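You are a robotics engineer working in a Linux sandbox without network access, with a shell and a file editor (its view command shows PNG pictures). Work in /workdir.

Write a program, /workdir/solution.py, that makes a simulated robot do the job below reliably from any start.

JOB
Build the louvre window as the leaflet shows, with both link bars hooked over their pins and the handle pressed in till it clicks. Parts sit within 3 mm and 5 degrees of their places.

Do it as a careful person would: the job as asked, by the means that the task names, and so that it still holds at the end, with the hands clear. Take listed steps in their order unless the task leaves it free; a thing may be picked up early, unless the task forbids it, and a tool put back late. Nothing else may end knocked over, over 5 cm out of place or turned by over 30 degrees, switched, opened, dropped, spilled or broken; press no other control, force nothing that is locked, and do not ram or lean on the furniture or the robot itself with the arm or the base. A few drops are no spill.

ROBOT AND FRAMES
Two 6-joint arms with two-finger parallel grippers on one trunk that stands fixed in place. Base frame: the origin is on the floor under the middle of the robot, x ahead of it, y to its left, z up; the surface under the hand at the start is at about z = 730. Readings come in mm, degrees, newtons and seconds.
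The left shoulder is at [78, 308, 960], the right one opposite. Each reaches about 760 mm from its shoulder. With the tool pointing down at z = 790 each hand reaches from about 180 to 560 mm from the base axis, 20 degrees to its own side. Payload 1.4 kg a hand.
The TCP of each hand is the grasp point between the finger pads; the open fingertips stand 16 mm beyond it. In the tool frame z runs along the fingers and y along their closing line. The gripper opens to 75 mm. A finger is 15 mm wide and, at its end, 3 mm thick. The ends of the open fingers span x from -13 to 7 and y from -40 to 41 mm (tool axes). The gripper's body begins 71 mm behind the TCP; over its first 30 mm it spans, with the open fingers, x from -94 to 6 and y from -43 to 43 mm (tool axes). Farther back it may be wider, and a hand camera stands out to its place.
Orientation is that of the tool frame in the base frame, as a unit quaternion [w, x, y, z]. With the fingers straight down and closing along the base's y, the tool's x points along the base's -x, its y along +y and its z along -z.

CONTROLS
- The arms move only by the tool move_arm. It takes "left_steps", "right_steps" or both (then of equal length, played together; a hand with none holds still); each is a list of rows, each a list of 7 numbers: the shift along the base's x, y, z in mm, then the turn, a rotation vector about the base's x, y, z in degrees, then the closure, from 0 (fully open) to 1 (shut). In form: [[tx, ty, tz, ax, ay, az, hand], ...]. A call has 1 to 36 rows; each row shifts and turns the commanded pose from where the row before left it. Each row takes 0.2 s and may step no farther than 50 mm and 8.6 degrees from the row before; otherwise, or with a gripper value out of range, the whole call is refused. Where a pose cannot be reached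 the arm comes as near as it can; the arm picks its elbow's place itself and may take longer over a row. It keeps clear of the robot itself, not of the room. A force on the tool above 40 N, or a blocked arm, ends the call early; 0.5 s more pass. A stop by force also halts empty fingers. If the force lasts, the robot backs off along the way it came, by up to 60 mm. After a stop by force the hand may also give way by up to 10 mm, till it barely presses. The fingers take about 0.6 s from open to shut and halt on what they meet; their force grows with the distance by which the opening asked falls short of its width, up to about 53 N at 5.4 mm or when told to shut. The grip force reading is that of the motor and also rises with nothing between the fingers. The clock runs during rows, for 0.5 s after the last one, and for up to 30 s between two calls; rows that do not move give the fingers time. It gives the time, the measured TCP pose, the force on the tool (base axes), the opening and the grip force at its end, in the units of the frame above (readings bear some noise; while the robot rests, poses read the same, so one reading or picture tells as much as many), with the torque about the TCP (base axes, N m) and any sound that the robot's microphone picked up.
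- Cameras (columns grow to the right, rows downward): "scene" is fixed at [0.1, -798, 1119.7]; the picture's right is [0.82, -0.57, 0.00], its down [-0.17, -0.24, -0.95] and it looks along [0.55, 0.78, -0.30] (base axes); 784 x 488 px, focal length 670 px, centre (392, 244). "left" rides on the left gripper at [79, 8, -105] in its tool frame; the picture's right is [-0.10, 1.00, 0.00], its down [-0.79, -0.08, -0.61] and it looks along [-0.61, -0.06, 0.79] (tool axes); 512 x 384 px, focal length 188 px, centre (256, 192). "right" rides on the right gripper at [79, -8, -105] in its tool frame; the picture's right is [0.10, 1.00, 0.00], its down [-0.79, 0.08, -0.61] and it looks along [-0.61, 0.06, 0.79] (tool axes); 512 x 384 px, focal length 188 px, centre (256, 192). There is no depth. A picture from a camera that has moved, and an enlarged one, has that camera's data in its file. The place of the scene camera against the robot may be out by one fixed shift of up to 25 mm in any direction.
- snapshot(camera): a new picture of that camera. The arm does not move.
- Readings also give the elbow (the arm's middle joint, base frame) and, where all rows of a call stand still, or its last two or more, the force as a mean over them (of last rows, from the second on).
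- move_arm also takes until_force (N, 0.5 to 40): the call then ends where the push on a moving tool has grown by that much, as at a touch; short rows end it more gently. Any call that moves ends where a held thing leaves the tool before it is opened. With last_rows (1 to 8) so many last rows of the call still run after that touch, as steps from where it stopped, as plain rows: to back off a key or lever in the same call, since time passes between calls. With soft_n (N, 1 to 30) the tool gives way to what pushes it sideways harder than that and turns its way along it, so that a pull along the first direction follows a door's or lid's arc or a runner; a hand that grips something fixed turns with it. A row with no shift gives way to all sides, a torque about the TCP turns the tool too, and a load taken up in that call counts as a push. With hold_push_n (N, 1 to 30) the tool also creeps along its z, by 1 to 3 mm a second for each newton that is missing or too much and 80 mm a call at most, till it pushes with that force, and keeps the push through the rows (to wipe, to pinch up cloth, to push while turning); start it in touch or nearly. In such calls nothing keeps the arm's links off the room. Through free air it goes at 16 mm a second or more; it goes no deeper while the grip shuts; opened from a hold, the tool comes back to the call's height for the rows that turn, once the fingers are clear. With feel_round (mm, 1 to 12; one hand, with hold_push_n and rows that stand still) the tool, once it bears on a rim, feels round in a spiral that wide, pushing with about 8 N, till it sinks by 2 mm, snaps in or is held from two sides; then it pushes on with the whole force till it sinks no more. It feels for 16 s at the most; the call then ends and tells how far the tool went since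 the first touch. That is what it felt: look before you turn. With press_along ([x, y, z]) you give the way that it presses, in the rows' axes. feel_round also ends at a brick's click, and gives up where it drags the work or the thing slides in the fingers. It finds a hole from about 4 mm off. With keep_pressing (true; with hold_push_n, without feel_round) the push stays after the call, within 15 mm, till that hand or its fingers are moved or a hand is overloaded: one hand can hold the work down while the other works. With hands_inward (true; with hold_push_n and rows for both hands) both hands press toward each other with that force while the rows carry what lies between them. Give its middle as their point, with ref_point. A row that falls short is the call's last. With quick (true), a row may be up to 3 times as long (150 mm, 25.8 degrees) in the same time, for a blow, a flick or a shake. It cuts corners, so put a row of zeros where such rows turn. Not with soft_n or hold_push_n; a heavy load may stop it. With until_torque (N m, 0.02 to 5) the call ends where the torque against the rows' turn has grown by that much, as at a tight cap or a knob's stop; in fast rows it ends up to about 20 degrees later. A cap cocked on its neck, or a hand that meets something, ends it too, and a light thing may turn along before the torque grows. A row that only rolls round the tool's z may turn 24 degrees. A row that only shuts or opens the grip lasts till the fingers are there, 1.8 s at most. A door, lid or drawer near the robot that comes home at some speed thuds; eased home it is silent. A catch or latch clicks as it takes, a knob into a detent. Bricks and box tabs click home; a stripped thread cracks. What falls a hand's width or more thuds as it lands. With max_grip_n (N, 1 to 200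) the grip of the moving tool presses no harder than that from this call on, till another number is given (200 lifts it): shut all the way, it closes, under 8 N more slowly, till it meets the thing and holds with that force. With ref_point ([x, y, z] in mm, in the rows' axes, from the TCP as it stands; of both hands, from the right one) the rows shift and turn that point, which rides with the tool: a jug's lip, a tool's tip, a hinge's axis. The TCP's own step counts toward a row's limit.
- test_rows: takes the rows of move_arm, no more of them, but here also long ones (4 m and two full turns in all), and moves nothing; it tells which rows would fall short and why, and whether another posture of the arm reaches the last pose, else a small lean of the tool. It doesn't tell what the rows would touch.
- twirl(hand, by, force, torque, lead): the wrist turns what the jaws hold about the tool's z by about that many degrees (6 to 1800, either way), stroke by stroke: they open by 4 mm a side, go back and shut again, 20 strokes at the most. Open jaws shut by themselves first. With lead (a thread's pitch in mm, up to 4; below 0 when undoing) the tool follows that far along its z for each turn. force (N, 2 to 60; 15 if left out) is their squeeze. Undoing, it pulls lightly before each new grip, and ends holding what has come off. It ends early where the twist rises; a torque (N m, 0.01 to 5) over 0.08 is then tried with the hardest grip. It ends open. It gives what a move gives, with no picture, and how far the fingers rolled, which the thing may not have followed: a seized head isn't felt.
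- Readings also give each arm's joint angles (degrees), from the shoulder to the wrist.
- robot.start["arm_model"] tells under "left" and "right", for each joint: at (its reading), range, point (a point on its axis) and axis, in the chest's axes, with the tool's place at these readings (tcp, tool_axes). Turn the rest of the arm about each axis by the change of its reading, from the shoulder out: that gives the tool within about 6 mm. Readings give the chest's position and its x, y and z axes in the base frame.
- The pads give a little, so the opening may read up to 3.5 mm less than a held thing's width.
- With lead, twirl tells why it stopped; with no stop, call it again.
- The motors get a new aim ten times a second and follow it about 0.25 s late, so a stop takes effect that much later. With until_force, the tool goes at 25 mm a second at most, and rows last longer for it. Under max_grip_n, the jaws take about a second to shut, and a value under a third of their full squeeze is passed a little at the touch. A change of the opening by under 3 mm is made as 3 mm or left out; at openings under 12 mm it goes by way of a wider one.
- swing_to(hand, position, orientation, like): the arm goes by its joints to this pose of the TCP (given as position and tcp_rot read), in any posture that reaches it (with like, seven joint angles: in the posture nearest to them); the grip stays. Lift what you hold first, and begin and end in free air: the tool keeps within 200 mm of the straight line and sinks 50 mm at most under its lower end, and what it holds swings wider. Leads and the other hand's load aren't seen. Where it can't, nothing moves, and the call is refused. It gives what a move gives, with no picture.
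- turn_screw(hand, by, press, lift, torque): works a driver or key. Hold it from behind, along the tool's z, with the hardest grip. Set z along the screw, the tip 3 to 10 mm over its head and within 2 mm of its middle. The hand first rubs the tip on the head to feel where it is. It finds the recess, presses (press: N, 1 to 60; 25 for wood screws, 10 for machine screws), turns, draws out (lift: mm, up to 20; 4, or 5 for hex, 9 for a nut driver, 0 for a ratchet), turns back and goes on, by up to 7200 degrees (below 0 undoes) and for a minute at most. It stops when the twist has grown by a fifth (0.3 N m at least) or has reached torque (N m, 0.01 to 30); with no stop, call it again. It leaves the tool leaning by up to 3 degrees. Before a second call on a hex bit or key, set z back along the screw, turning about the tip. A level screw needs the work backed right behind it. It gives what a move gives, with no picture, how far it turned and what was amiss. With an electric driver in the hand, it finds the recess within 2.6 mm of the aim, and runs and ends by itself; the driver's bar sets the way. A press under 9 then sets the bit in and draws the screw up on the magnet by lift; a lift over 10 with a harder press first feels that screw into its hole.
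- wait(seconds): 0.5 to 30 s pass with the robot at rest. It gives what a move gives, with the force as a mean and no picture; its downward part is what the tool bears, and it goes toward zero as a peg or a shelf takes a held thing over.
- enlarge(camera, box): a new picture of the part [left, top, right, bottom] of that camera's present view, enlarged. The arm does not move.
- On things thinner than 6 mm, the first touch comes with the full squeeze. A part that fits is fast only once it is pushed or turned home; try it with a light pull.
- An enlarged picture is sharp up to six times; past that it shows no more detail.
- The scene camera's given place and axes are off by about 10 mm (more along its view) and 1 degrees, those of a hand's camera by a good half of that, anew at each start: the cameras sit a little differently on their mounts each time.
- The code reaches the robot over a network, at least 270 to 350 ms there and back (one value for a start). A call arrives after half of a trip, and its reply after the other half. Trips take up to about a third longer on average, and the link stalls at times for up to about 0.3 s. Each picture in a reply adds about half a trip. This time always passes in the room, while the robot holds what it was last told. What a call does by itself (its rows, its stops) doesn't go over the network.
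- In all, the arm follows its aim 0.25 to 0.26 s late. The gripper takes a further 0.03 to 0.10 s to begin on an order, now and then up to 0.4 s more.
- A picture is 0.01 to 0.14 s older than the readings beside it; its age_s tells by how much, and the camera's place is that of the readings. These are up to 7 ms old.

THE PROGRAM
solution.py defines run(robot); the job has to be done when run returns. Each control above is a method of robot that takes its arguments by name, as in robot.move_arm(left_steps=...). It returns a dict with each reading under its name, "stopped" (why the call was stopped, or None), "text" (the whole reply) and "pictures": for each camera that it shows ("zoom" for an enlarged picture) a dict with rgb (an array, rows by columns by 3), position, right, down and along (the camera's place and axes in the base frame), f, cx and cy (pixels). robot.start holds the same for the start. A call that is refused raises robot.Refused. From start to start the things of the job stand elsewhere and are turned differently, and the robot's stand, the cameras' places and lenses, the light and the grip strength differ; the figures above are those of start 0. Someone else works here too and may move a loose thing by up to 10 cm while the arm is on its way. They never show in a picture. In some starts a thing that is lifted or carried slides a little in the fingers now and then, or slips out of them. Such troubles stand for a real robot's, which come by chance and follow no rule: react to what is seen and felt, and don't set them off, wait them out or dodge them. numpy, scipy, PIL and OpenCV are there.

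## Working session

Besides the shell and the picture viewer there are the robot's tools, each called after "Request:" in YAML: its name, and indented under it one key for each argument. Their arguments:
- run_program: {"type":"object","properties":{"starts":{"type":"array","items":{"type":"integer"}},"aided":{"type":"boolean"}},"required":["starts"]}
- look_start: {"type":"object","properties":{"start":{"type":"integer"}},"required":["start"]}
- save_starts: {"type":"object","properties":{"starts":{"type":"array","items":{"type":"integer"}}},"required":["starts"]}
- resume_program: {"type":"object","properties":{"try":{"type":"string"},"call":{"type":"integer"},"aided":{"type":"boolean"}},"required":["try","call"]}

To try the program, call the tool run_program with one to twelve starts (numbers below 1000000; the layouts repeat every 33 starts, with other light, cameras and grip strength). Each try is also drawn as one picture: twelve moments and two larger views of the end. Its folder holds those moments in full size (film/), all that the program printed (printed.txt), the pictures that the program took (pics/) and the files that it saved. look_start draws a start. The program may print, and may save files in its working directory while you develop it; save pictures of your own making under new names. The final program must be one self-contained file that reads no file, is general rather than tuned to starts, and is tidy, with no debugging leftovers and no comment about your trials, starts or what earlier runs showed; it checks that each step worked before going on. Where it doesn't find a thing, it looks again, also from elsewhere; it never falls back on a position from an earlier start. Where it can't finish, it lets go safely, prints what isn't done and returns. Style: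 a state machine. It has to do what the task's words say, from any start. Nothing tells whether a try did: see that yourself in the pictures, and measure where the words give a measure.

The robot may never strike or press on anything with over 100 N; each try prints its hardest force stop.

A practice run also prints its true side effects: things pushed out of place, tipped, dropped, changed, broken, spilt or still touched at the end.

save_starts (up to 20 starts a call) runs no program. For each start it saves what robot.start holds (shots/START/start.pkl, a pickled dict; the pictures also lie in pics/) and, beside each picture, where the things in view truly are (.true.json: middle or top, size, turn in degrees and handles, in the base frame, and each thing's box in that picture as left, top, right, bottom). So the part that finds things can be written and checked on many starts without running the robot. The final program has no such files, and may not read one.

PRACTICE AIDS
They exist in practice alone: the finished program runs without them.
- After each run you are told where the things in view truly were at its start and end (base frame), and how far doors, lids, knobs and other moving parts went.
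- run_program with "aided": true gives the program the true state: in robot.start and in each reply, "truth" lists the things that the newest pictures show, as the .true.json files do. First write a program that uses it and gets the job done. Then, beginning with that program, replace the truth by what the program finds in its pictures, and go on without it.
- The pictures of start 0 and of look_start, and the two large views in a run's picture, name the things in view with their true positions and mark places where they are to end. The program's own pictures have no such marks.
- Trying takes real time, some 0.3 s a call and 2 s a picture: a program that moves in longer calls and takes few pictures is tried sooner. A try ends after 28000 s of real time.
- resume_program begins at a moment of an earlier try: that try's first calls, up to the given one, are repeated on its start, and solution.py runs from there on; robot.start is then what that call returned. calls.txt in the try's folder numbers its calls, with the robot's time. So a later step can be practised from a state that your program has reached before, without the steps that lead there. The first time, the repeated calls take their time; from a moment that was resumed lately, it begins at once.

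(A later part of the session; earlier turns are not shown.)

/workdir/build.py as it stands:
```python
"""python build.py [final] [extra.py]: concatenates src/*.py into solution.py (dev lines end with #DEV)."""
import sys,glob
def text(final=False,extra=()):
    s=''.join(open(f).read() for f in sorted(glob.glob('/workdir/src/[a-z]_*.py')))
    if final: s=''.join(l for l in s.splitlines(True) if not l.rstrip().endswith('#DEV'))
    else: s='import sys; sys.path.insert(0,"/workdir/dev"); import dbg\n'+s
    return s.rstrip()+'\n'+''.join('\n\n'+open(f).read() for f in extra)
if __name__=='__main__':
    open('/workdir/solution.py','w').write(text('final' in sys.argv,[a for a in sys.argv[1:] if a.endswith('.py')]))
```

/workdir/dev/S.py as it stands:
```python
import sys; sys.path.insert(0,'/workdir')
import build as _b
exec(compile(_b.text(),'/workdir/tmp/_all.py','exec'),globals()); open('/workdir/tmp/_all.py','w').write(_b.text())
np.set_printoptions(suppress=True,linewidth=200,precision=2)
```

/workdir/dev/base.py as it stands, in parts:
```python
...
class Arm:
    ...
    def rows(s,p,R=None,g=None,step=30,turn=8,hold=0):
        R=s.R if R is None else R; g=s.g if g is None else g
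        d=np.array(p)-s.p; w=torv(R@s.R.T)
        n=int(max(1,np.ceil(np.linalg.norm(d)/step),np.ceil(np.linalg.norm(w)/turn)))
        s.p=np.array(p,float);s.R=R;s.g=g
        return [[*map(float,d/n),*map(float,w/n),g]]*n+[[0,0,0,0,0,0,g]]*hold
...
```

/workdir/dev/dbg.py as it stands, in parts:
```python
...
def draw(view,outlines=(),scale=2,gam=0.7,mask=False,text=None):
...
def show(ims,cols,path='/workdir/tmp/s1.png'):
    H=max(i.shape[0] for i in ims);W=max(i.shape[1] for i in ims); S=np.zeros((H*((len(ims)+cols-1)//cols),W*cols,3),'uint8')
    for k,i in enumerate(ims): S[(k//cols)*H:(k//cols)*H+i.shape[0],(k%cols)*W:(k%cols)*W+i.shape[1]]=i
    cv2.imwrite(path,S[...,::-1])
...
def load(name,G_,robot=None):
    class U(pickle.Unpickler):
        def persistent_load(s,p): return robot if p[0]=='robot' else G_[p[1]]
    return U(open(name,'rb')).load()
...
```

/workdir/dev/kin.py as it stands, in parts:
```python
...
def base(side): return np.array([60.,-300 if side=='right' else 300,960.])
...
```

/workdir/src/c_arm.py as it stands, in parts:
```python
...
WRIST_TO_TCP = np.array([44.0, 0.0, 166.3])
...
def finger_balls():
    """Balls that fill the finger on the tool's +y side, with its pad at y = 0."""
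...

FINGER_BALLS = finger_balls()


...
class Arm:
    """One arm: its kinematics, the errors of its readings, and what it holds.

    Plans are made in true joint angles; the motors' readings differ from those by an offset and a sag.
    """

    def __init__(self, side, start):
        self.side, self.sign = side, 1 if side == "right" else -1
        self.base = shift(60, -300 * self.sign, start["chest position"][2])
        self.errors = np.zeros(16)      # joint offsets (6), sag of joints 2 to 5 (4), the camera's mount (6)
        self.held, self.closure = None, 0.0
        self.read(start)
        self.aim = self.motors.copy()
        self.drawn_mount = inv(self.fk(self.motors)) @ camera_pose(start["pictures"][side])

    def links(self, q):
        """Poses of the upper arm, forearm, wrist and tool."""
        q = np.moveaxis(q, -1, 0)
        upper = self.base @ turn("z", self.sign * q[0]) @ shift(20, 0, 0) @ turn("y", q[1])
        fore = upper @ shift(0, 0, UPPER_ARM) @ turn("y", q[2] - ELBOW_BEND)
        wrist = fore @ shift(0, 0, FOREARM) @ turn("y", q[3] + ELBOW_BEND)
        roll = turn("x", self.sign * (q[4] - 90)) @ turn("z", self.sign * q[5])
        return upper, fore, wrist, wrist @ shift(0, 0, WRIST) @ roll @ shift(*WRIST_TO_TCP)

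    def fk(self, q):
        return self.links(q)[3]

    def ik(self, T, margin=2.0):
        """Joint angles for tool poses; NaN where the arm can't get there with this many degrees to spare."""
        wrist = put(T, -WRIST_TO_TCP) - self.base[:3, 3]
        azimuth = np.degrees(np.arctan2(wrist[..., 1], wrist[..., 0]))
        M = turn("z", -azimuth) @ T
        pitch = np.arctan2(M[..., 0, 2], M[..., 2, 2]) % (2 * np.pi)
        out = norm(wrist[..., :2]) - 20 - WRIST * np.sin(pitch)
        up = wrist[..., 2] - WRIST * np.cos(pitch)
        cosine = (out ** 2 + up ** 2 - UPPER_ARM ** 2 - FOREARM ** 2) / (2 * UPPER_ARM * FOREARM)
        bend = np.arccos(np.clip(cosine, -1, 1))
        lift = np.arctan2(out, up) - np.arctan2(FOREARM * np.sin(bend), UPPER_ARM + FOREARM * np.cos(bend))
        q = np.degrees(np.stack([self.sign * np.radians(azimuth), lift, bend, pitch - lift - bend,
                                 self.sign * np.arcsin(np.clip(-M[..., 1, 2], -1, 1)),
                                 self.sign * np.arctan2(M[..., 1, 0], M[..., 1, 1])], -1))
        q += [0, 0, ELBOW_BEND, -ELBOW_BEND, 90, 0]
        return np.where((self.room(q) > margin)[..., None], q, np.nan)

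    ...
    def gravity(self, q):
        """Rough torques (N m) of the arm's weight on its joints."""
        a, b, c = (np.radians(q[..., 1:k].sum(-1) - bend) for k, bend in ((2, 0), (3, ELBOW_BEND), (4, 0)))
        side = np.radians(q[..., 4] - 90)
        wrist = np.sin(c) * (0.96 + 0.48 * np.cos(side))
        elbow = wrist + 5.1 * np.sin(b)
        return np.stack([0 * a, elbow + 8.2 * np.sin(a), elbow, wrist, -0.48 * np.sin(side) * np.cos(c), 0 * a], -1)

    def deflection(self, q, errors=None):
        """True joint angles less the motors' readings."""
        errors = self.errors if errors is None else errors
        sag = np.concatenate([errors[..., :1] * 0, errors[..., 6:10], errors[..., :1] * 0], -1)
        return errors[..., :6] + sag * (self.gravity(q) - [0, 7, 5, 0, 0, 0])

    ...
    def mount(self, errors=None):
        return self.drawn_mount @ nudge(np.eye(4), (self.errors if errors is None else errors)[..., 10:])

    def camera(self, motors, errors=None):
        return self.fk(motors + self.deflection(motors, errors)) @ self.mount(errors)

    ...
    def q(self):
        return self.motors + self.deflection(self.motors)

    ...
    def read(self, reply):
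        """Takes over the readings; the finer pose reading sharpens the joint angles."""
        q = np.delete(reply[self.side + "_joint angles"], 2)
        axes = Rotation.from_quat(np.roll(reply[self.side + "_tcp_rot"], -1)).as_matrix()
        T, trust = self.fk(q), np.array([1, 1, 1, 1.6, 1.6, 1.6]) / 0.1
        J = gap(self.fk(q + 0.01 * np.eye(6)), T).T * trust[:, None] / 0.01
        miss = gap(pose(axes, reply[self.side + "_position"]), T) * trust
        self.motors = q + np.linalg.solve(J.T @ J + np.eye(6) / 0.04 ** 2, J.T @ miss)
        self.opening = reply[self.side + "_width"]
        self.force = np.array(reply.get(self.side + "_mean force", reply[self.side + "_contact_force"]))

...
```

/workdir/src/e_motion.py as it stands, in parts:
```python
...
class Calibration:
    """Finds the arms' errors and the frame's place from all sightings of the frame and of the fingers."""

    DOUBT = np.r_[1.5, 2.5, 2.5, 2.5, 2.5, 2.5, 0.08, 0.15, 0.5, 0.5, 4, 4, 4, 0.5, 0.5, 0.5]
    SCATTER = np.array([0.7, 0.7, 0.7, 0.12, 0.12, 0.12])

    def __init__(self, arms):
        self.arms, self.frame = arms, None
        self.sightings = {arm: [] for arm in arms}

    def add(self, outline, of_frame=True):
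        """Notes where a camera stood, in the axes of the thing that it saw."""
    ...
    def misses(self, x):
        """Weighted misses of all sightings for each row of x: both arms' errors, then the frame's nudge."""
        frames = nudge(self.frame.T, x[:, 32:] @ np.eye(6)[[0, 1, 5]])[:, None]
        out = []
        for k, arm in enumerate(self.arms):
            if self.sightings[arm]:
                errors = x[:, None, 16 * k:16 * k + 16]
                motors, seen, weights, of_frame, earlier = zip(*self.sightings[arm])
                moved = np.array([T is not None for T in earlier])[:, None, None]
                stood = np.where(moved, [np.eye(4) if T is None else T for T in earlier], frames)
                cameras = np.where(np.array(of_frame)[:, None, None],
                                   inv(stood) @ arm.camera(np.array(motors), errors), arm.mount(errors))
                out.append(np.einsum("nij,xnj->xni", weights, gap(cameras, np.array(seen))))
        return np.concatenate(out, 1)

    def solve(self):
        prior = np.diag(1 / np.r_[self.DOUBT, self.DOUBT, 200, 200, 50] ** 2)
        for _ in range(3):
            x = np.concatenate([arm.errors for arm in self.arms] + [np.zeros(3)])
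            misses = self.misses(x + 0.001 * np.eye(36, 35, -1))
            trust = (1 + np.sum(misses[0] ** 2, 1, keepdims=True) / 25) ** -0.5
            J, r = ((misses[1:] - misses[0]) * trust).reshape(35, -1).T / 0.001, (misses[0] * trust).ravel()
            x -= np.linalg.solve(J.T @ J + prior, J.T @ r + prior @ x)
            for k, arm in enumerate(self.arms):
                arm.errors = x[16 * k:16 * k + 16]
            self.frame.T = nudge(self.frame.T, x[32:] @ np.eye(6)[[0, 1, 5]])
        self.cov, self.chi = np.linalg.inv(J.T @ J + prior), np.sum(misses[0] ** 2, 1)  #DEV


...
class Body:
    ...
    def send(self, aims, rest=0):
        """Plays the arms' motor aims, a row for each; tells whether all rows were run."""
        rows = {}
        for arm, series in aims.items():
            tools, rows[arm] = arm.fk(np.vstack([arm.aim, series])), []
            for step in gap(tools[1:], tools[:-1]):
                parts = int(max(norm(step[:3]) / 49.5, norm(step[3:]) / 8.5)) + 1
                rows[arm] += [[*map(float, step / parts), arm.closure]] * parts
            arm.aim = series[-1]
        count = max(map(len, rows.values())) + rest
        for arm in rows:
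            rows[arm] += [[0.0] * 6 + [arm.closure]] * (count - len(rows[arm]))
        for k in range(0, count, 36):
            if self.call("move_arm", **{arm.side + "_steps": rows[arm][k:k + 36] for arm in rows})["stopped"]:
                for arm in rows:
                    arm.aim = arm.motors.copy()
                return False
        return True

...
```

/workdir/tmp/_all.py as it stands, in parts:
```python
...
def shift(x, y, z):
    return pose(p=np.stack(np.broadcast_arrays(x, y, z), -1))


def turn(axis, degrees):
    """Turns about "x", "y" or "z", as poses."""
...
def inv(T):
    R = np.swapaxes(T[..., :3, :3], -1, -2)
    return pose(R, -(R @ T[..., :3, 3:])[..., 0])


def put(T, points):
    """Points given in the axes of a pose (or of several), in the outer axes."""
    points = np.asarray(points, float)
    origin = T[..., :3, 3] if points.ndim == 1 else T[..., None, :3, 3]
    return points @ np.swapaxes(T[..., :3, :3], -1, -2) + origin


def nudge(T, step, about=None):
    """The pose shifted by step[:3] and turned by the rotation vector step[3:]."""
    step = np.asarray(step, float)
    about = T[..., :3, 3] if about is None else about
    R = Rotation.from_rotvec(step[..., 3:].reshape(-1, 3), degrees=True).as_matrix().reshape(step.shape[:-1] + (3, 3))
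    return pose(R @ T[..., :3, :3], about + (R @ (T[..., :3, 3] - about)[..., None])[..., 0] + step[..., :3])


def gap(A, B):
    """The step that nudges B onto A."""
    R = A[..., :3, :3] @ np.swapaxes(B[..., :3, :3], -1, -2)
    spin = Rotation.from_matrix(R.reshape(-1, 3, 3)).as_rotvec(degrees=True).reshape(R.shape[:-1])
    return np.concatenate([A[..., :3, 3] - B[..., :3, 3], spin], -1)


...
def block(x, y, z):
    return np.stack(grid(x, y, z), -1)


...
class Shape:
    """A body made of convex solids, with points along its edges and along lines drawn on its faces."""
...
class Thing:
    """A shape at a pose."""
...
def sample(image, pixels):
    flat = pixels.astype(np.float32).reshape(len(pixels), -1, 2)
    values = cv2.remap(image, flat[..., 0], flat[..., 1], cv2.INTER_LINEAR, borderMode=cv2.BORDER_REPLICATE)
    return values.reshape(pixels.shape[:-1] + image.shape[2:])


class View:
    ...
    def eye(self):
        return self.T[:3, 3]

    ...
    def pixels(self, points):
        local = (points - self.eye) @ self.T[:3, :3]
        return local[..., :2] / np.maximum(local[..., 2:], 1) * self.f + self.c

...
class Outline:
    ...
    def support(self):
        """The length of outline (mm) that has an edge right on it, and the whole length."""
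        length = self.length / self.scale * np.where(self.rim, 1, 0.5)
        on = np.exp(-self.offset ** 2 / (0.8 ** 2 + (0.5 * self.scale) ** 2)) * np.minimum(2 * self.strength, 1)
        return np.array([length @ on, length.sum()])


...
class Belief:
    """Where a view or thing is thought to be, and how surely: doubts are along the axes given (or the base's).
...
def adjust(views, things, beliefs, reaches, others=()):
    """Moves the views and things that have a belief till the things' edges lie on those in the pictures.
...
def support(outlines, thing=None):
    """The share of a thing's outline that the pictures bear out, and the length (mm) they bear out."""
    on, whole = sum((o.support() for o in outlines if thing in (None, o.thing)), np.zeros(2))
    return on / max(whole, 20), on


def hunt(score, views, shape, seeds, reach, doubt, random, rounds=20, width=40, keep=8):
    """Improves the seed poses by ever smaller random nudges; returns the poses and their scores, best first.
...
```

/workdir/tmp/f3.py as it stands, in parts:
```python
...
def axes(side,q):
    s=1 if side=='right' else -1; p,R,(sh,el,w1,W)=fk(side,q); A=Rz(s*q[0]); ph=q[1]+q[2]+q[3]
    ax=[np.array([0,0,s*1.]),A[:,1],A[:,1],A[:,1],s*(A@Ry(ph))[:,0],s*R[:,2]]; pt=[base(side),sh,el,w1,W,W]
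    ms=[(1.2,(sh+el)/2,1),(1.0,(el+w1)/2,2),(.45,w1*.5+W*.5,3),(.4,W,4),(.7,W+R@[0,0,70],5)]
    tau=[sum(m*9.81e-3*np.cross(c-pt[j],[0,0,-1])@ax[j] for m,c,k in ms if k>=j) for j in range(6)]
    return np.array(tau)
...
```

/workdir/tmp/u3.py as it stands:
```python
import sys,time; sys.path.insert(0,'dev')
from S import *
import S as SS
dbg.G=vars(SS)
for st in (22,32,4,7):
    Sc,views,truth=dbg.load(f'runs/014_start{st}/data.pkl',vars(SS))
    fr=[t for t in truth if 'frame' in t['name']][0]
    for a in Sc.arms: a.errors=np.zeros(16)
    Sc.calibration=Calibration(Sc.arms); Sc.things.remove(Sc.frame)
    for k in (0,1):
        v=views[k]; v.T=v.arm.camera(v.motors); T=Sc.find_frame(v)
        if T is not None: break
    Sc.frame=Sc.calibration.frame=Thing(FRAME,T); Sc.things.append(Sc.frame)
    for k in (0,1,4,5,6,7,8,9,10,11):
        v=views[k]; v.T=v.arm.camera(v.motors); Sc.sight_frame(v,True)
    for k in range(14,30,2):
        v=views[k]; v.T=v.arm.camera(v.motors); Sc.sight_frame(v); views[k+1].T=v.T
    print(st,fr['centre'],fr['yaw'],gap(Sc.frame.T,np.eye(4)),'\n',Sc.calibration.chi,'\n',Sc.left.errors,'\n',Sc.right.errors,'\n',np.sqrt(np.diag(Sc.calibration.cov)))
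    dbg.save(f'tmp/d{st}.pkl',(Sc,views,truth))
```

```bash
cd /workdir && python - <<'EOF'
s=open('src/c_arm.py').read()
s=s.replace('''    Plans are made in true joint angles; the motors' readings differ from those by an offset and a sag.
    """
''','''    Plans are made in true joint angles; the motors' readings differ from those by an offset and a sag.
    The errors are: six joint offsets, the sag of two wrist joints, five for the base and six for the camera.
    """
''')
s=s.replace('''        self.base = shift(60, -300 * self.sign, start["chest position"][2])
        self.errors = np.zeros(16)      # joint offsets (6), sag of joints 2 to 5 (4), the camera's mount (6)
''','''        self.drawn_base = shift(60, -300 * self.sign, start["chest position"][2])
        self.errors = np.zeros(19)
''')
s=s.replace("inv(self.fk(self.motors)) @ camera_pose","inv(self.fk(self.motors, self.drawn_base)) @ camera_pose")
s=s.replace('''    def links(self, q):
''','''    def base(self, errors=None):
        return nudge(self.drawn_base, (self.errors if errors is None else errors)[..., 8:13] @ np.eye(5, 6))

    def links(self, q, base=None):
''').replace('''        upper = self.base @ turn("z", self.sign * q[0])''','''        base = self.base() if base is None else base
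        upper = base @ turn("z", self.sign * q[0])''')
s=s.replace('''    def fk(self, q):
        return self.links(q)[3]''','''    def fk(self, q, base=None):
        return self.links(q, base)[3]''')
s=s.replace('''        wrist = put(T, -WRIST_TO_TCP) - self.base[:3, 3]
''','''        T = inv(self.base()) @ T
        wrist = put(T, -WRIST_TO_TCP)
''')
s=s.replace('''        sag = np.concatenate([errors[..., :1] * 0, errors[..., 6:10], errors[..., :1] * 0], -1)
        return errors[..., :6] + sag * (self.gravity(q) - [0, 7, 5, 0, 0, 0])''','''        return errors[..., :6] + errors[..., 6:8] @ np.eye(6)[3:5] * self.gravity(q)''')
s=s.replace("[..., 10:])","[..., 13:])")
s=s.replace("return self.fk(motors + self.deflection(motors, errors)) @ self.mount(errors)","return self.fk(motors + self.deflection(motors, errors), self.base(errors)) @ self.mount(errors)")
s=s.replace("T, trust = self.fk(q), np","T, trust = self.fk(q, self.drawn_base), np").replace("gap(self.fk(q + 0.01 * np.eye(6)), T)","gap(self.fk(q + 0.01 * np.eye(6), self.drawn_base), T)")
open('src/c_arm.py','w').write(s)
s=open('src/e_motion.py').read()
s=s.replace("DOUBT = np.r_[1.5, 2.5, 2.5, 2.5, 2.5, 2.5, 0.08, 0.15, 0.5, 0.5, 4, 4, 4, 0.5, 0.5, 0.5]","DOUBT = np.r_[1, 0.4, 0.6, 2.5, 2, 2.8, 0.4, 0.6, 9, 2.5, 2.5, 0.45, 0.45, 3.5, 3.5, 6, 0.35, 0.35, 0.35]\n    USUAL = np.array([20.0, 25, 100, 50, 90, 0])")
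s=s.replace('''        """Weighted misses of all sightings for each row of x: both arms' errors, then the frame's nudge."""
        frames = nudge(self.frame.T, x[:, 32:] @''','''        """Weighted misses for each row of x: both arms' errors, then the frame's nudge.

        Besides the sightings it counts that the fingertips usually lie within some mm of where they are read.
        """
        frames = nudge(self.frame.T, x[:, 38:] @''')
s=s.replace('''            if self.sightings[arm]:
                errors = x[:, None, 16 * k:16 * k + 16]
''','''            errors = x[:, None, 19 * k:19 * k + 19]
            usual = arm.fk(self.USUAL + arm.deflection(self.USUAL, errors), arm.base(errors))
            out.append(gap(usual, arm.fk(self.USUAL, arm.drawn_base)) * [0.3, 0.17, 0.3, 0, 0, 0])
            if self.sightings[arm]:
''')
s=s.replace("np.eye(36, 35, -1)","np.eye(42, 41, -1)").replace("reshape(35, -1)","reshape(41, -1)").replace("x[16 * k:16 * k + 16]","x[19 * k:19 * k + 19]").replace("x[32:]","x[38:]")
s=s.replace("tools, rows[arm] = arm.fk(np.vstack([arm.aim, series])), []","tools, rows[arm] = arm.fk(np.vstack([arm.aim, series]), arm.drawn_base), []")
open('src/e_motion.py','w').write(s)
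s=open('tmp/u3.py').read()
s=s.replace("a.errors=np.zeros(16)","a.errors=np.zeros(19); a.drawn_base=a.__dict__.pop('base')")
open('tmp/u3.py','w').write(s)
EOF
grep -n "base" dev/mock.py; python tmp/u3.py | grep -v -E "match|sight" | cut -c1-260
cat > tmp/u8.py <<'EOF'
import sys,time; sys.path.insert(0,'dev')
from S import *
import S as SS
ims=[]
for st in (22,32,4,7):
    Sc,views,truth=dbg.load(f'tmp/d{st}.pkl',vars(SS))
    for k in (2,13):
        v=views[k]; print(v.rgb.shape,v.f); ims.append(dbg.draw(v,(),1,gam=.5))
dbg.show(ims,3)
EOF
python tmp/u8.py
```

```text
[   1] frame 0.7999202301261698 1649.9075277025204 [np.float32(0.29092064), np.float32(1.5528926)] [334.96  10.76 730.  ]
22 [339.0, 13.0, 761.0] -87.0 [340.65  17.42 730.     0.     0.   -86.4 ] 
 [  0.65  17.58   2.1    3.45   4.04   6.27   8.25   0.38  13.56   0.88   0.6    1.76 140.62   3.86   2.19   2.56   0.81   5.51] 
 [  0.35   0.14   0.16  -3.41   1.72  -1.07  -0.04   0.18 -12.13  -0.26  -0.55   0.39  -0.44  -0.77   1.89   6.9   -0.26  -0.27  -0.16] 
 [-0.15  0.31  0.02 -1.91 -1.31  2.15  0.14 -0.57 -6.24 -0.57 -0.05 -0.39 -0.56  0.16  4.22 -8.49 -0.08 -0.25 -0.14] 
 [0.42 0.23 0.36 0.35 0.13 0.36 0.13 0.38 3.17 1.78 1.6  0.14 0.19 0.86 0.68 0.7  0.09 0.22 0.27 0.42 0.19 0.39 0.41 0.11 0.36 0.16 0.36 3.19 1.77 1.73 0.1  0.15 0.93 0.68 0.93 0.08 0.22 0.27 2.28
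 2.41 0.42]
[   8] frame 0.8136822378757658 1954.491827768847 [np.float32(0.028485546), np.float32(1.4816574)] [491.3  -55.96 730.  ]
32 [479.0, -64.0, 761.0] -88.0 [478.24 -61.03 730.     0.     0.   -87.74] 
 [1.18 1.47 1.03 0.75 1.25 0.2  6.32 7.24 0.26 1.39 0.53 2.65 1.68 3.46 3.71 1.03 2.98 4.47 6.65 3.51] 
 [ 0.55 -0.32  0.08  1.8   2.44 -0.65  0.26 -0.6   4.5  -1.08 -1.28  0.16  0.07 -0.4  -5.49 11.04  0.02  0.18  0.17] 
 [-0.5   0.23  0.61  2.44 -1.87 -0.34  0.25 -0.28 12.27  0.55 -1.98 -0.32 -0.59  3.42 -0.59 -8.25 -0.45 -0.49 -0.48] 
 [0.42 0.23 0.28 0.23 0.11 0.35 0.13 0.29 3.2  1.75 1.19 0.11 0.17 0.82 0.52 0.58 0.08 0.21 0.27 0.42 0.22 0.28 0.29 0.12 0.35 0.13 0.31 3.17 1.74 1.4  0.11 0.17 0.88 0.49 0.61 0.08 0.22 0.27 2.31
 3.1  0.41]
[  15] frame 0.7146711490780453 1477.960775011531 [np.float32(0.18609926), np.float32(1.2436935)] [363.59 147.81 730.  ]
4 [350.0, 145.0, 761.0] -92.0 [348.73 148.92 730.    -0.    -0.   -91.74] 
 [ 0.83  3.8   2.17  3.92  4.68  7.64  8.16 12.02  0.43  5.74 10.91 15.   11.    6.09  5.67  8.05 15.18] 
 [ 0.51  0.02  0.54 -0.64  2.36 -1.03  0.13  0.31 -2.31 -0.48 -2.31  0.07 -0.48 -2.12  1.47  5.16  0.09 -0.61 -0.38] 
 [-0.53  0.2  -0.04  3.16 -2.02  0.91  0.57 -0.02 12.38  0.19 -3.17 -0.69 -0.43  0.32 -2.91 -0.84  0.24  0.04  0.04] 
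 [0.42 0.21 0.39 0.39 0.12 0.36 0.16 0.35 3.17 1.77 1.7  0.11 0.18 0.93 0.7  0.79 0.1  0.22 0.28 0.42 0.22 0.39 0.38 0.1  0.36 0.15 0.35 3.2  1.74 1.86 0.12 0.14 0.9  0.73 0.8  0.09 0.22 0.27 2.51
 2.39 0.42]
[  23] frame 0.7661225306453429 1826.25763444383 [np.float32(0.10677502), np.float32(0.48374313)] [392.18  45.57 730.  ]
7 [393.0, 46.0, 761.0] -98.0 [394.77  45.19 730.    -0.    -0.   -98.32] 
 [0.2  1.21 3.26 1.14 1.94 0.79 4.89 0.51 2.36 2.13 0.58 3.33 7.04 1.66 5.45 2.4  1.5 ] 
 [-0.07  0.37  0.48 -1.86  0.3   5.47  0.2  -0.19 -5.55  1.68 -0.97  0.12 -0.98  3.12 -0.13 -1.93 -0.17  0.06 -0.16] 
 [-0.07  0.11  0.04 -1.04 -0.29 -3.98  0.4   0.06 -3.35 -0.74  0.35 -0.61 -0.42  3.1   3.01  1.2   0.15  0.06 -0.14] 
 [0.42 0.2  0.29 0.25 0.11 0.35 0.14 0.29 3.16 1.78 1.25 0.11 0.16 0.84 0.53 0.63 0.07 0.22 0.27 0.42 0.26 0.41 0.4  0.13 0.37 0.25 0.38 3.21 1.78 1.83 0.18 0.2  0.84 0.71 0.87 0.07 0.22 0.27 2.28
 2.67 0.41]
(384, 512, 3) 564.0
(384, 512, 3) 534.7
(384, 512, 3) 564.0
(384, 512, 3) 562.9
(384, 512, 3) 562.9
(384, 512, 3) 537.7
(384, 512, 3) 559.6
(384, 512, 3) 572.9
```

View /workdir/tmp/s1.png

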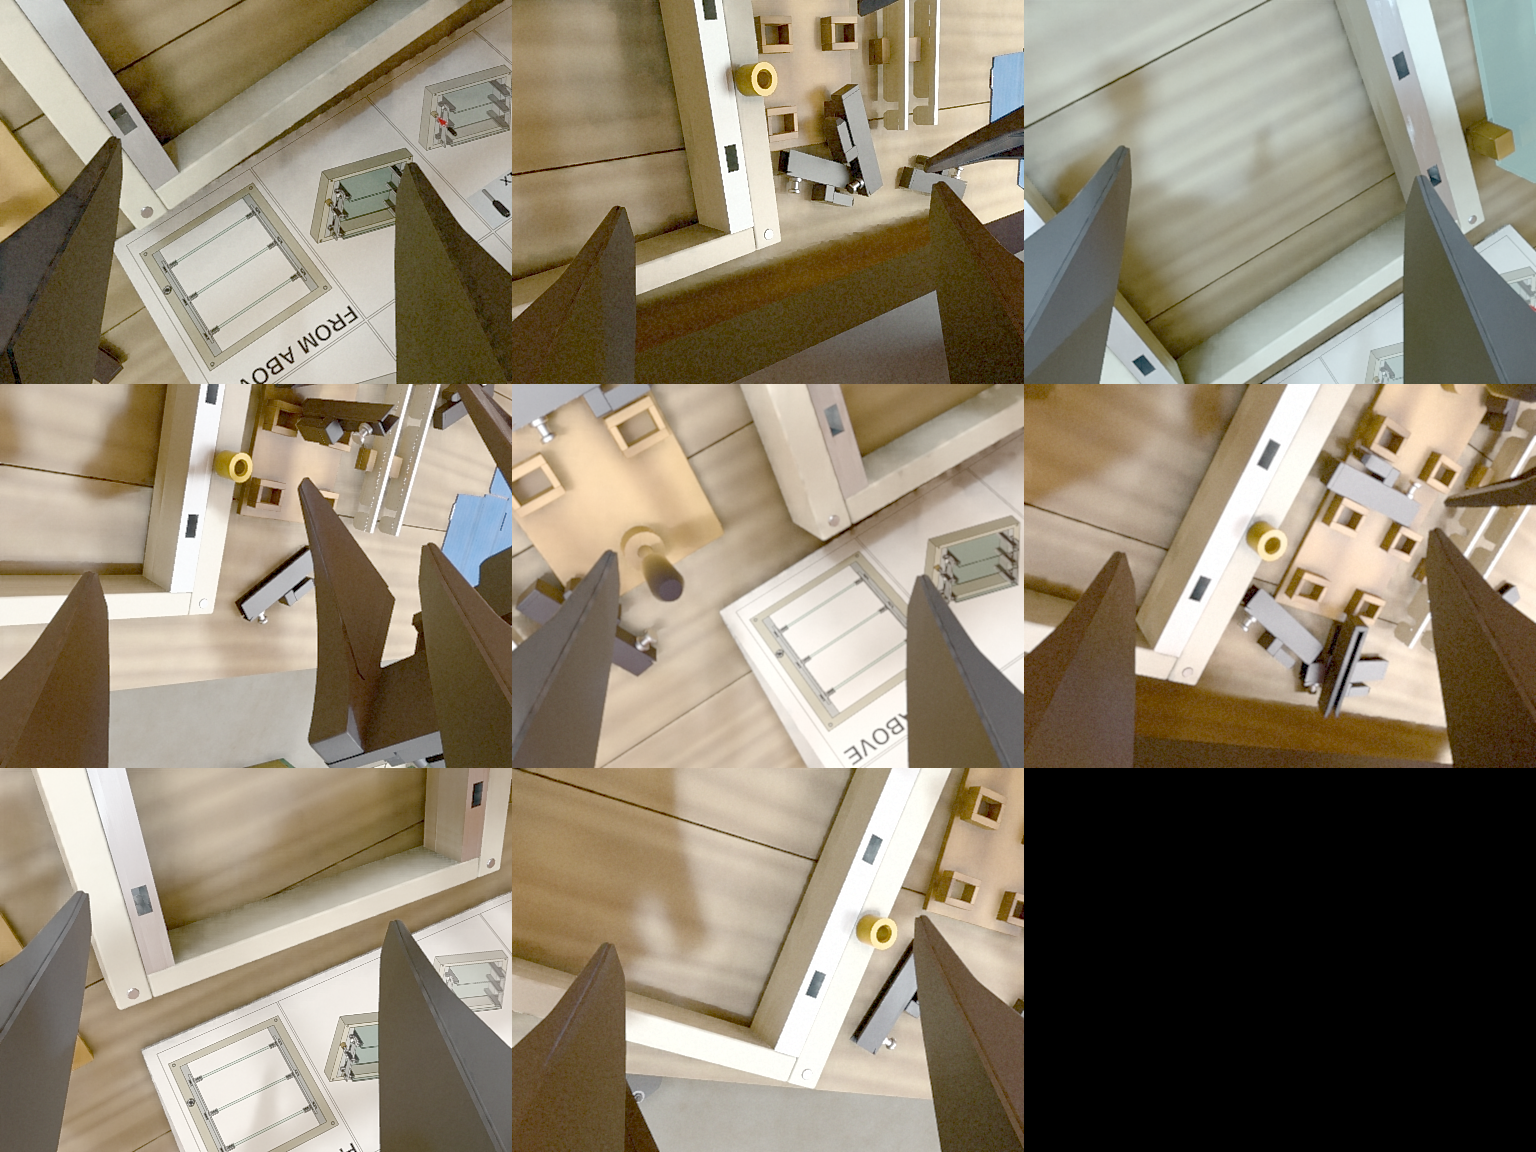

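```bash
cd /workdir && cat > tmp/u9.py <<'EOF'
import sys,time; sys.path.insert(0,'dev')
from S import *
import S as SS
# rectified pictures of the pad plane (y=+-37.5) and of the front plane (x=6.5), in tool axes
ims=[];R=10;acc={}
for st in (22,32,4,7):
    Sc,views,truth=dbg.load(f'tmp/d{st}.pkl',vars(SS))
    for k in (2,3,12,13):
        v=views[k]; v.T=v.arm.mount(); 
        z,a=np.meshgrid(np.arange(20,-20,-1/R),np.arange(0,45,1/R),indexing='ij')
        for s in(-1,1):
            P=np.stack([12-a,s*37.5+0*a,z],-1); Q=np.stack([6.5+0*a,s*(25+a*.6),z],-1)
            for n,X in(('pad',P),('front',Q)):
                im=np.log(sample(v.image,v.pixels(X)).mean(-1)+8); g=np.hypot(cv2.Sobel(im,-1,1,0),cv2.Sobel(im,-1,0,1))
                acc.setdefault((n,v.arm.side,s),[]).append(g/np.percentile(g,99))
for n in('pad','front'):
    for side in('left','right'):
        for s in(-1,1):
            g=np.mean(np.clip(acc[n,side,s],0,1),0); im=np.repeat((255*np.clip(g/g.max(),0,1)).astype('uint8')[...,None],3,2).copy()
            for t in range(0,450,50): im[:,t]=(0,90,200) if n=='pad' else (0,140,0)
            for t in range(0,400,50): im[t]=(0,90,200)
            ims.append(im)
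dbg.show(ims,4)
EOF
python tmp/u9.py
```

```text
(no output)
```

View /workdir/tmp/s1.png

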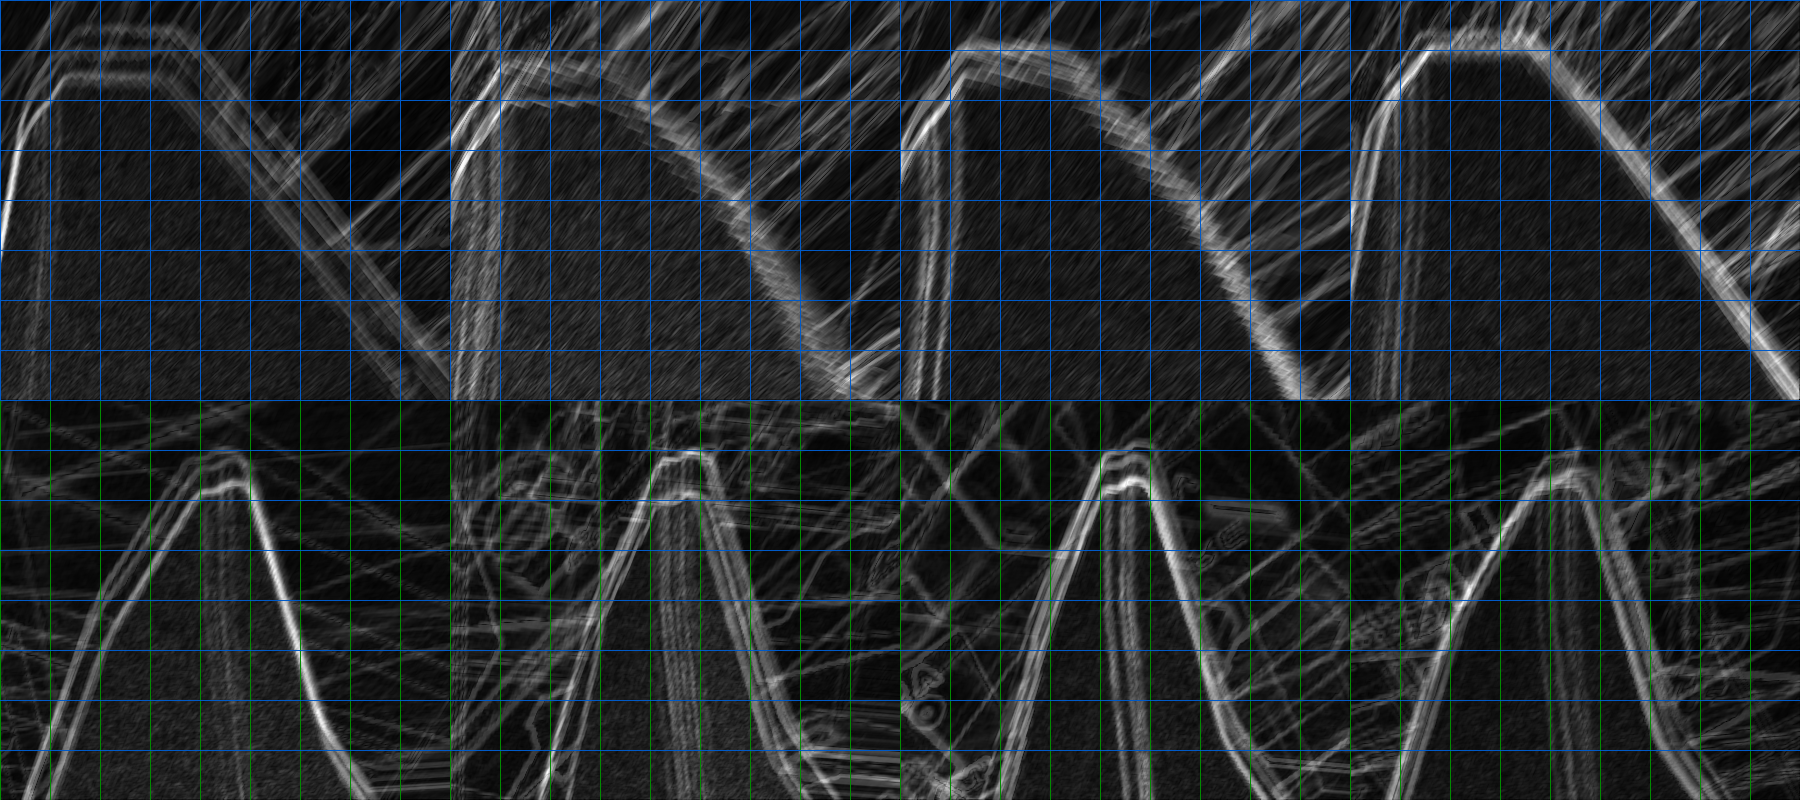

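```bash
cd /workdir && python - <<'EOF'
s=open('src/c_arm.py').read()
s=s.replace('''FINGER_BALLS = finger_balls()
''','''def fingertips(opening):
    """The ends of both fingers, in the tool's axes."""
    tip = np.vstack([block((-4.5, 5.5), (0, 2.5), [15.5]), block((-17, 6.5), (0, 4.8), [0])]) + [0, opening / 2, 0]
    shape = Shape([tip, tip * [1, -1, 1]], 1)
    shape.length = shape.length * (shape.points[:, 2] > 1)
    return shape


FINGER_BALLS = finger_balls()
''')
open('src/c_arm.py','w').write(s)
EOF
cat > tmp/u10.py <<'EOF'
import sys,time; sys.path.insert(0,'dev')
from S import *
import S as SS
ims=[];G=[]
for st in (22,32,4,7):
    Sc,views,truth=dbg.load(f'tmp/d{st}.pkl',vars(SS))
    for k in (2,12,3,13):
        v=views[k]; T0=v.T=v.arm.mount(); v.blocked[:]=9999; th=Thing(fingertips(75),np.eye(4))
        o=adjust([v],[th],[Belief(v,[2,2,2,.3,.3,.3])],(2,2,1.5,1,1,.7,.7))
        d=(T0@inv(v.T)); g=put(d,[0,0,10])-[0,0,10]; G.append(g*[1,v.arm.sign,1]); print(st,k,v.arm.side,'%.2f'%support(o)[0],g)
        if k<4:
            im=dbg.draw(v,o,4,gam=.5); 
            for s in(-1,1):
                p=(v.pixels(np.array([0,s*39,8.]))*4).astype(int); ims.append(im[max(0,p[1]-170):p[1]+170,max(0,p[0]-120):p[0]+120])
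print(np.mean(G,0),np.std(G,0)); dbg.show(ims,8)
EOF
python tmp/u10.py
```

```text
22 2 right 0.90 [-0.87 -0.41 -0.03]
22 12 right 0.86 [-0.8  -0.37 -0.19]
22 3 left 0.80 [ 0.45  0.2  -2.33]
22 13 left 0.60 [ 0.32  0.04 -1.39]
32 2 right 0.83 [-0.12 -0.17  0.5 ]
32 12 right 0.84 [-0.13 -0.16  0.34]
32 3 left 0.84 [0.3  0.57 0.7 ]
32 13 left 0.80 [0.32 0.59 0.65]
4 2 right 0.79 [-0.68 -0.44 -0.49]
4 12 right 0.90 [-0.74 -0.37 -0.34]
4 3 left 0.84 [ 0.06 -0.23 -1.75]
4 13 left 0.79 [ 0.01 -0.19 -1.87]
7 2 right 0.82 [ 0.24 -0.21  1.05]
7 12 right 0.82 [ 0.25 -0.2   1.11]
7 3 left 0.85 [0.31 0.14 0.45]
7 13 left 0.84 [0.26 0.16 0.37]
[-0.05 -0.22 -0.2 ] [0.45 0.23 1.05]
```

View /workdir/tmp/s1.png

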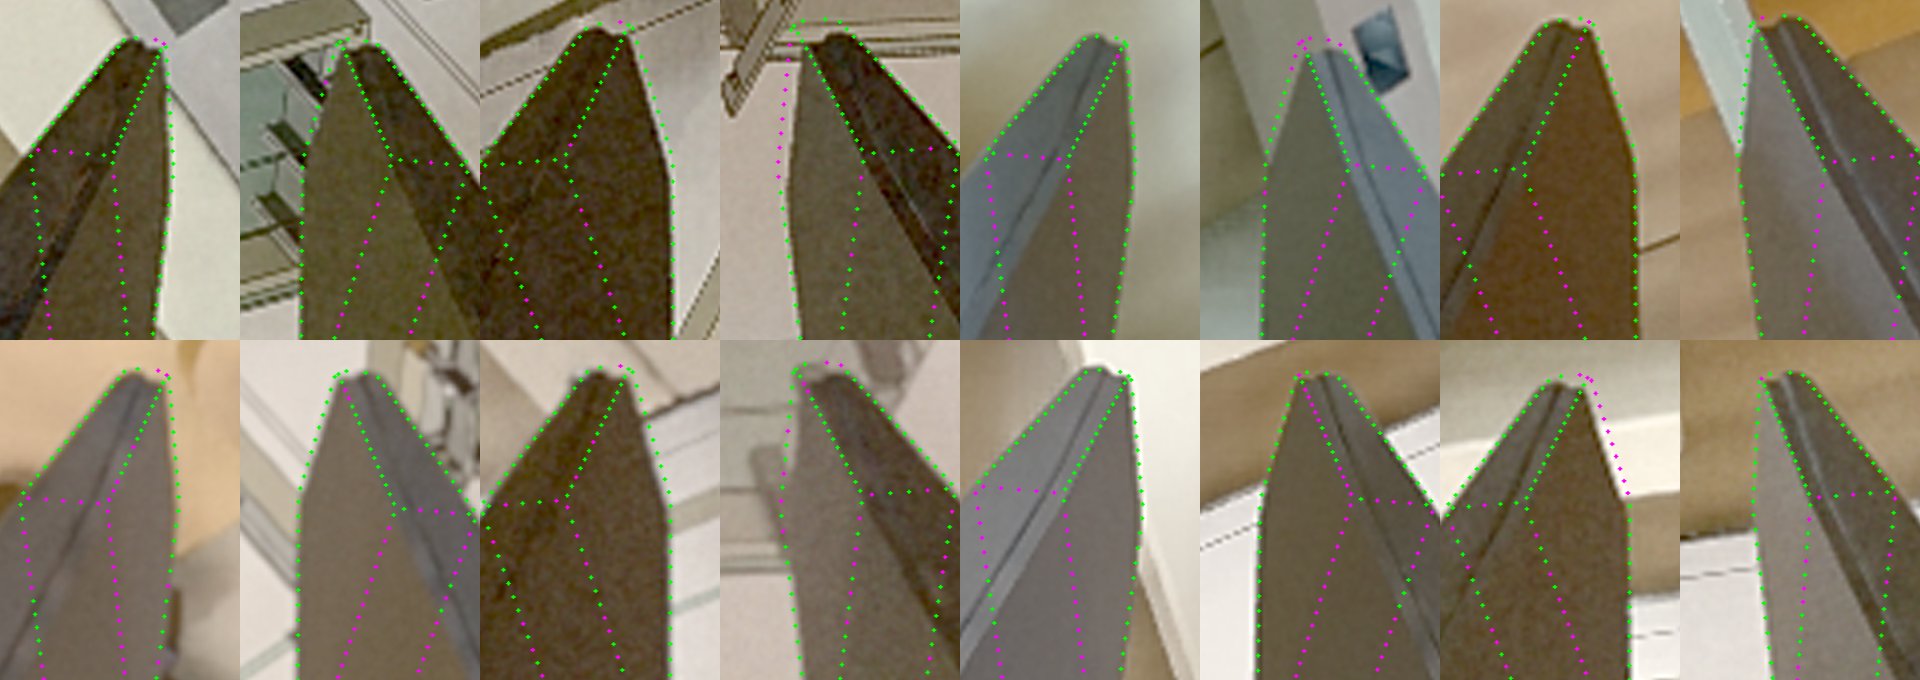

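```bash
cd /workdir && sed -i 's/block((-4.5, 5.5), (0, 2.5), \[15.5\])/block((-4.5, 5.5), (0, 2.5), [15.1])/' src/c_arm.py
cat > tmp/u11.py <<'EOF'
import sys,time; sys.path.insert(0,'dev')
from S import *
import S as SS
ims=[]
for st in (32,7):
    Sc,views,truth=dbg.load(f'tmp/d{st}.pkl',vars(SS))
    for k in (15,19,23,27): ims.append(dbg.draw(views[k],(),1,gam=.8))
for st in (32,):
    Sc,views,truth=dbg.load(f'tmp/d{st}.pkl',vars(SS))
    for k in (17,21,25,29): ims.append(dbg.draw(views[k],(),1,gam=.8))
    for t in truth: print(t['name'],t['centre'],t['size'],t['yaw'],t['tilt'])
dbg.show(ims,4)
EOF
python tmp/u11.py
```

```text
louvre frame [479.0, -64.0, 761.0] [300.0, 306.0, 62.0] -88.0 0
glass slat [512.0, 250.0, 786.0] [211.0, 5.0, 100.0] 0.0 0
glass slat [512.0, 195.0, 786.0] [211.0, 5.0, 100.0] 0.0 0
glass slat [512.0, 140.0, 786.0] [211.0, 5.0, 100.0] 0.0 0
slat clip [487.0, -295.0, 781.0] [33.0, 16.0, 90.0] 142.0 0
slat clip [554.0, -518.0, 738.0] [33.0, 16.0, 90.0] 34.0 90
slat clip [645.0, -275.0, 741.0] [33.0, 16.0, 90.0] 161.0 90
slat clip [522.0, -294.0, 752.0] [33.0, 16.0, 90.0] -87.0 90
slat clip [342.0, -320.0, 738.0] [33.0, 16.0, 90.0] -141.0 90
slat clip [641.0, -364.0, 741.0] [33.0, 16.0, 90.0] 88.0 90
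link bar [512.0, -397.0, 748.0] [4.0, 216.0, 24.0] -90.0 0
link bar [512.0, -437.0, 748.0] [4.0, 216.0, 24.0] -90.0 0
louvre handle [604.0, -307.0, 776.0] [18.0, 18.0, 79.0] 90.0 0
green plug [330.0, 579.0, 738.0] [16.0, 16.0, 50.0] 0.0 90Traceback (most recent call last):
  File "/workdir/tmp/u11.py", line 11, in <module>
    for t in truth: print(t['name'],t['centre'],t['size'],t['yaw'],t['tilt'])
                                                ~^^^^^^^^
KeyError: 'size'
```

View /workdir/tmp/s1.png

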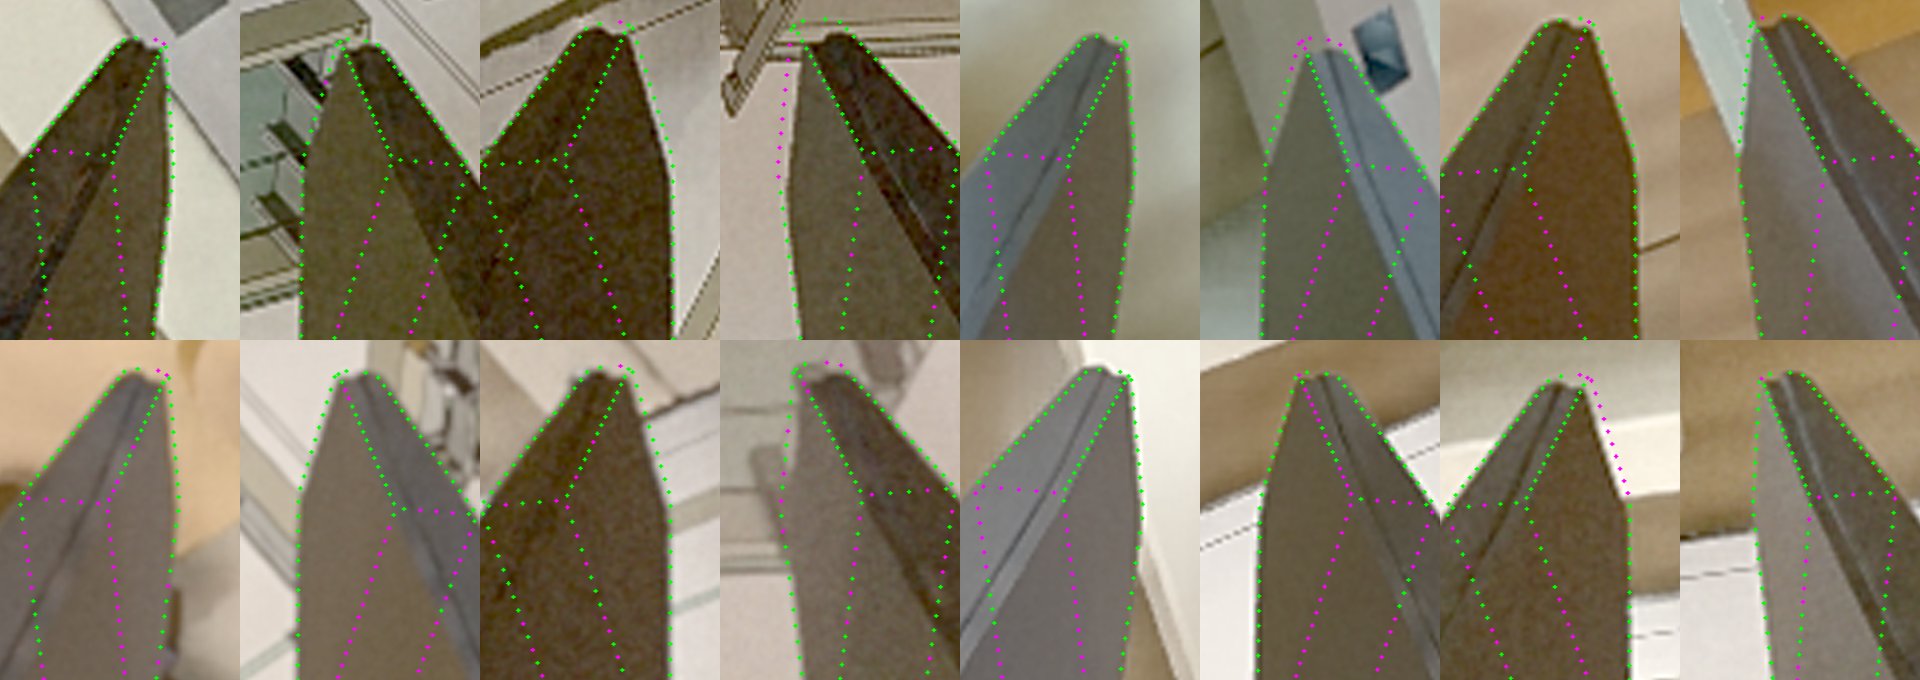

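```bash
cd /workdir && sed -i '/for t in truth: print/d' tmp/u11.py && python tmp/u11.py
```

```text
(no output)
```

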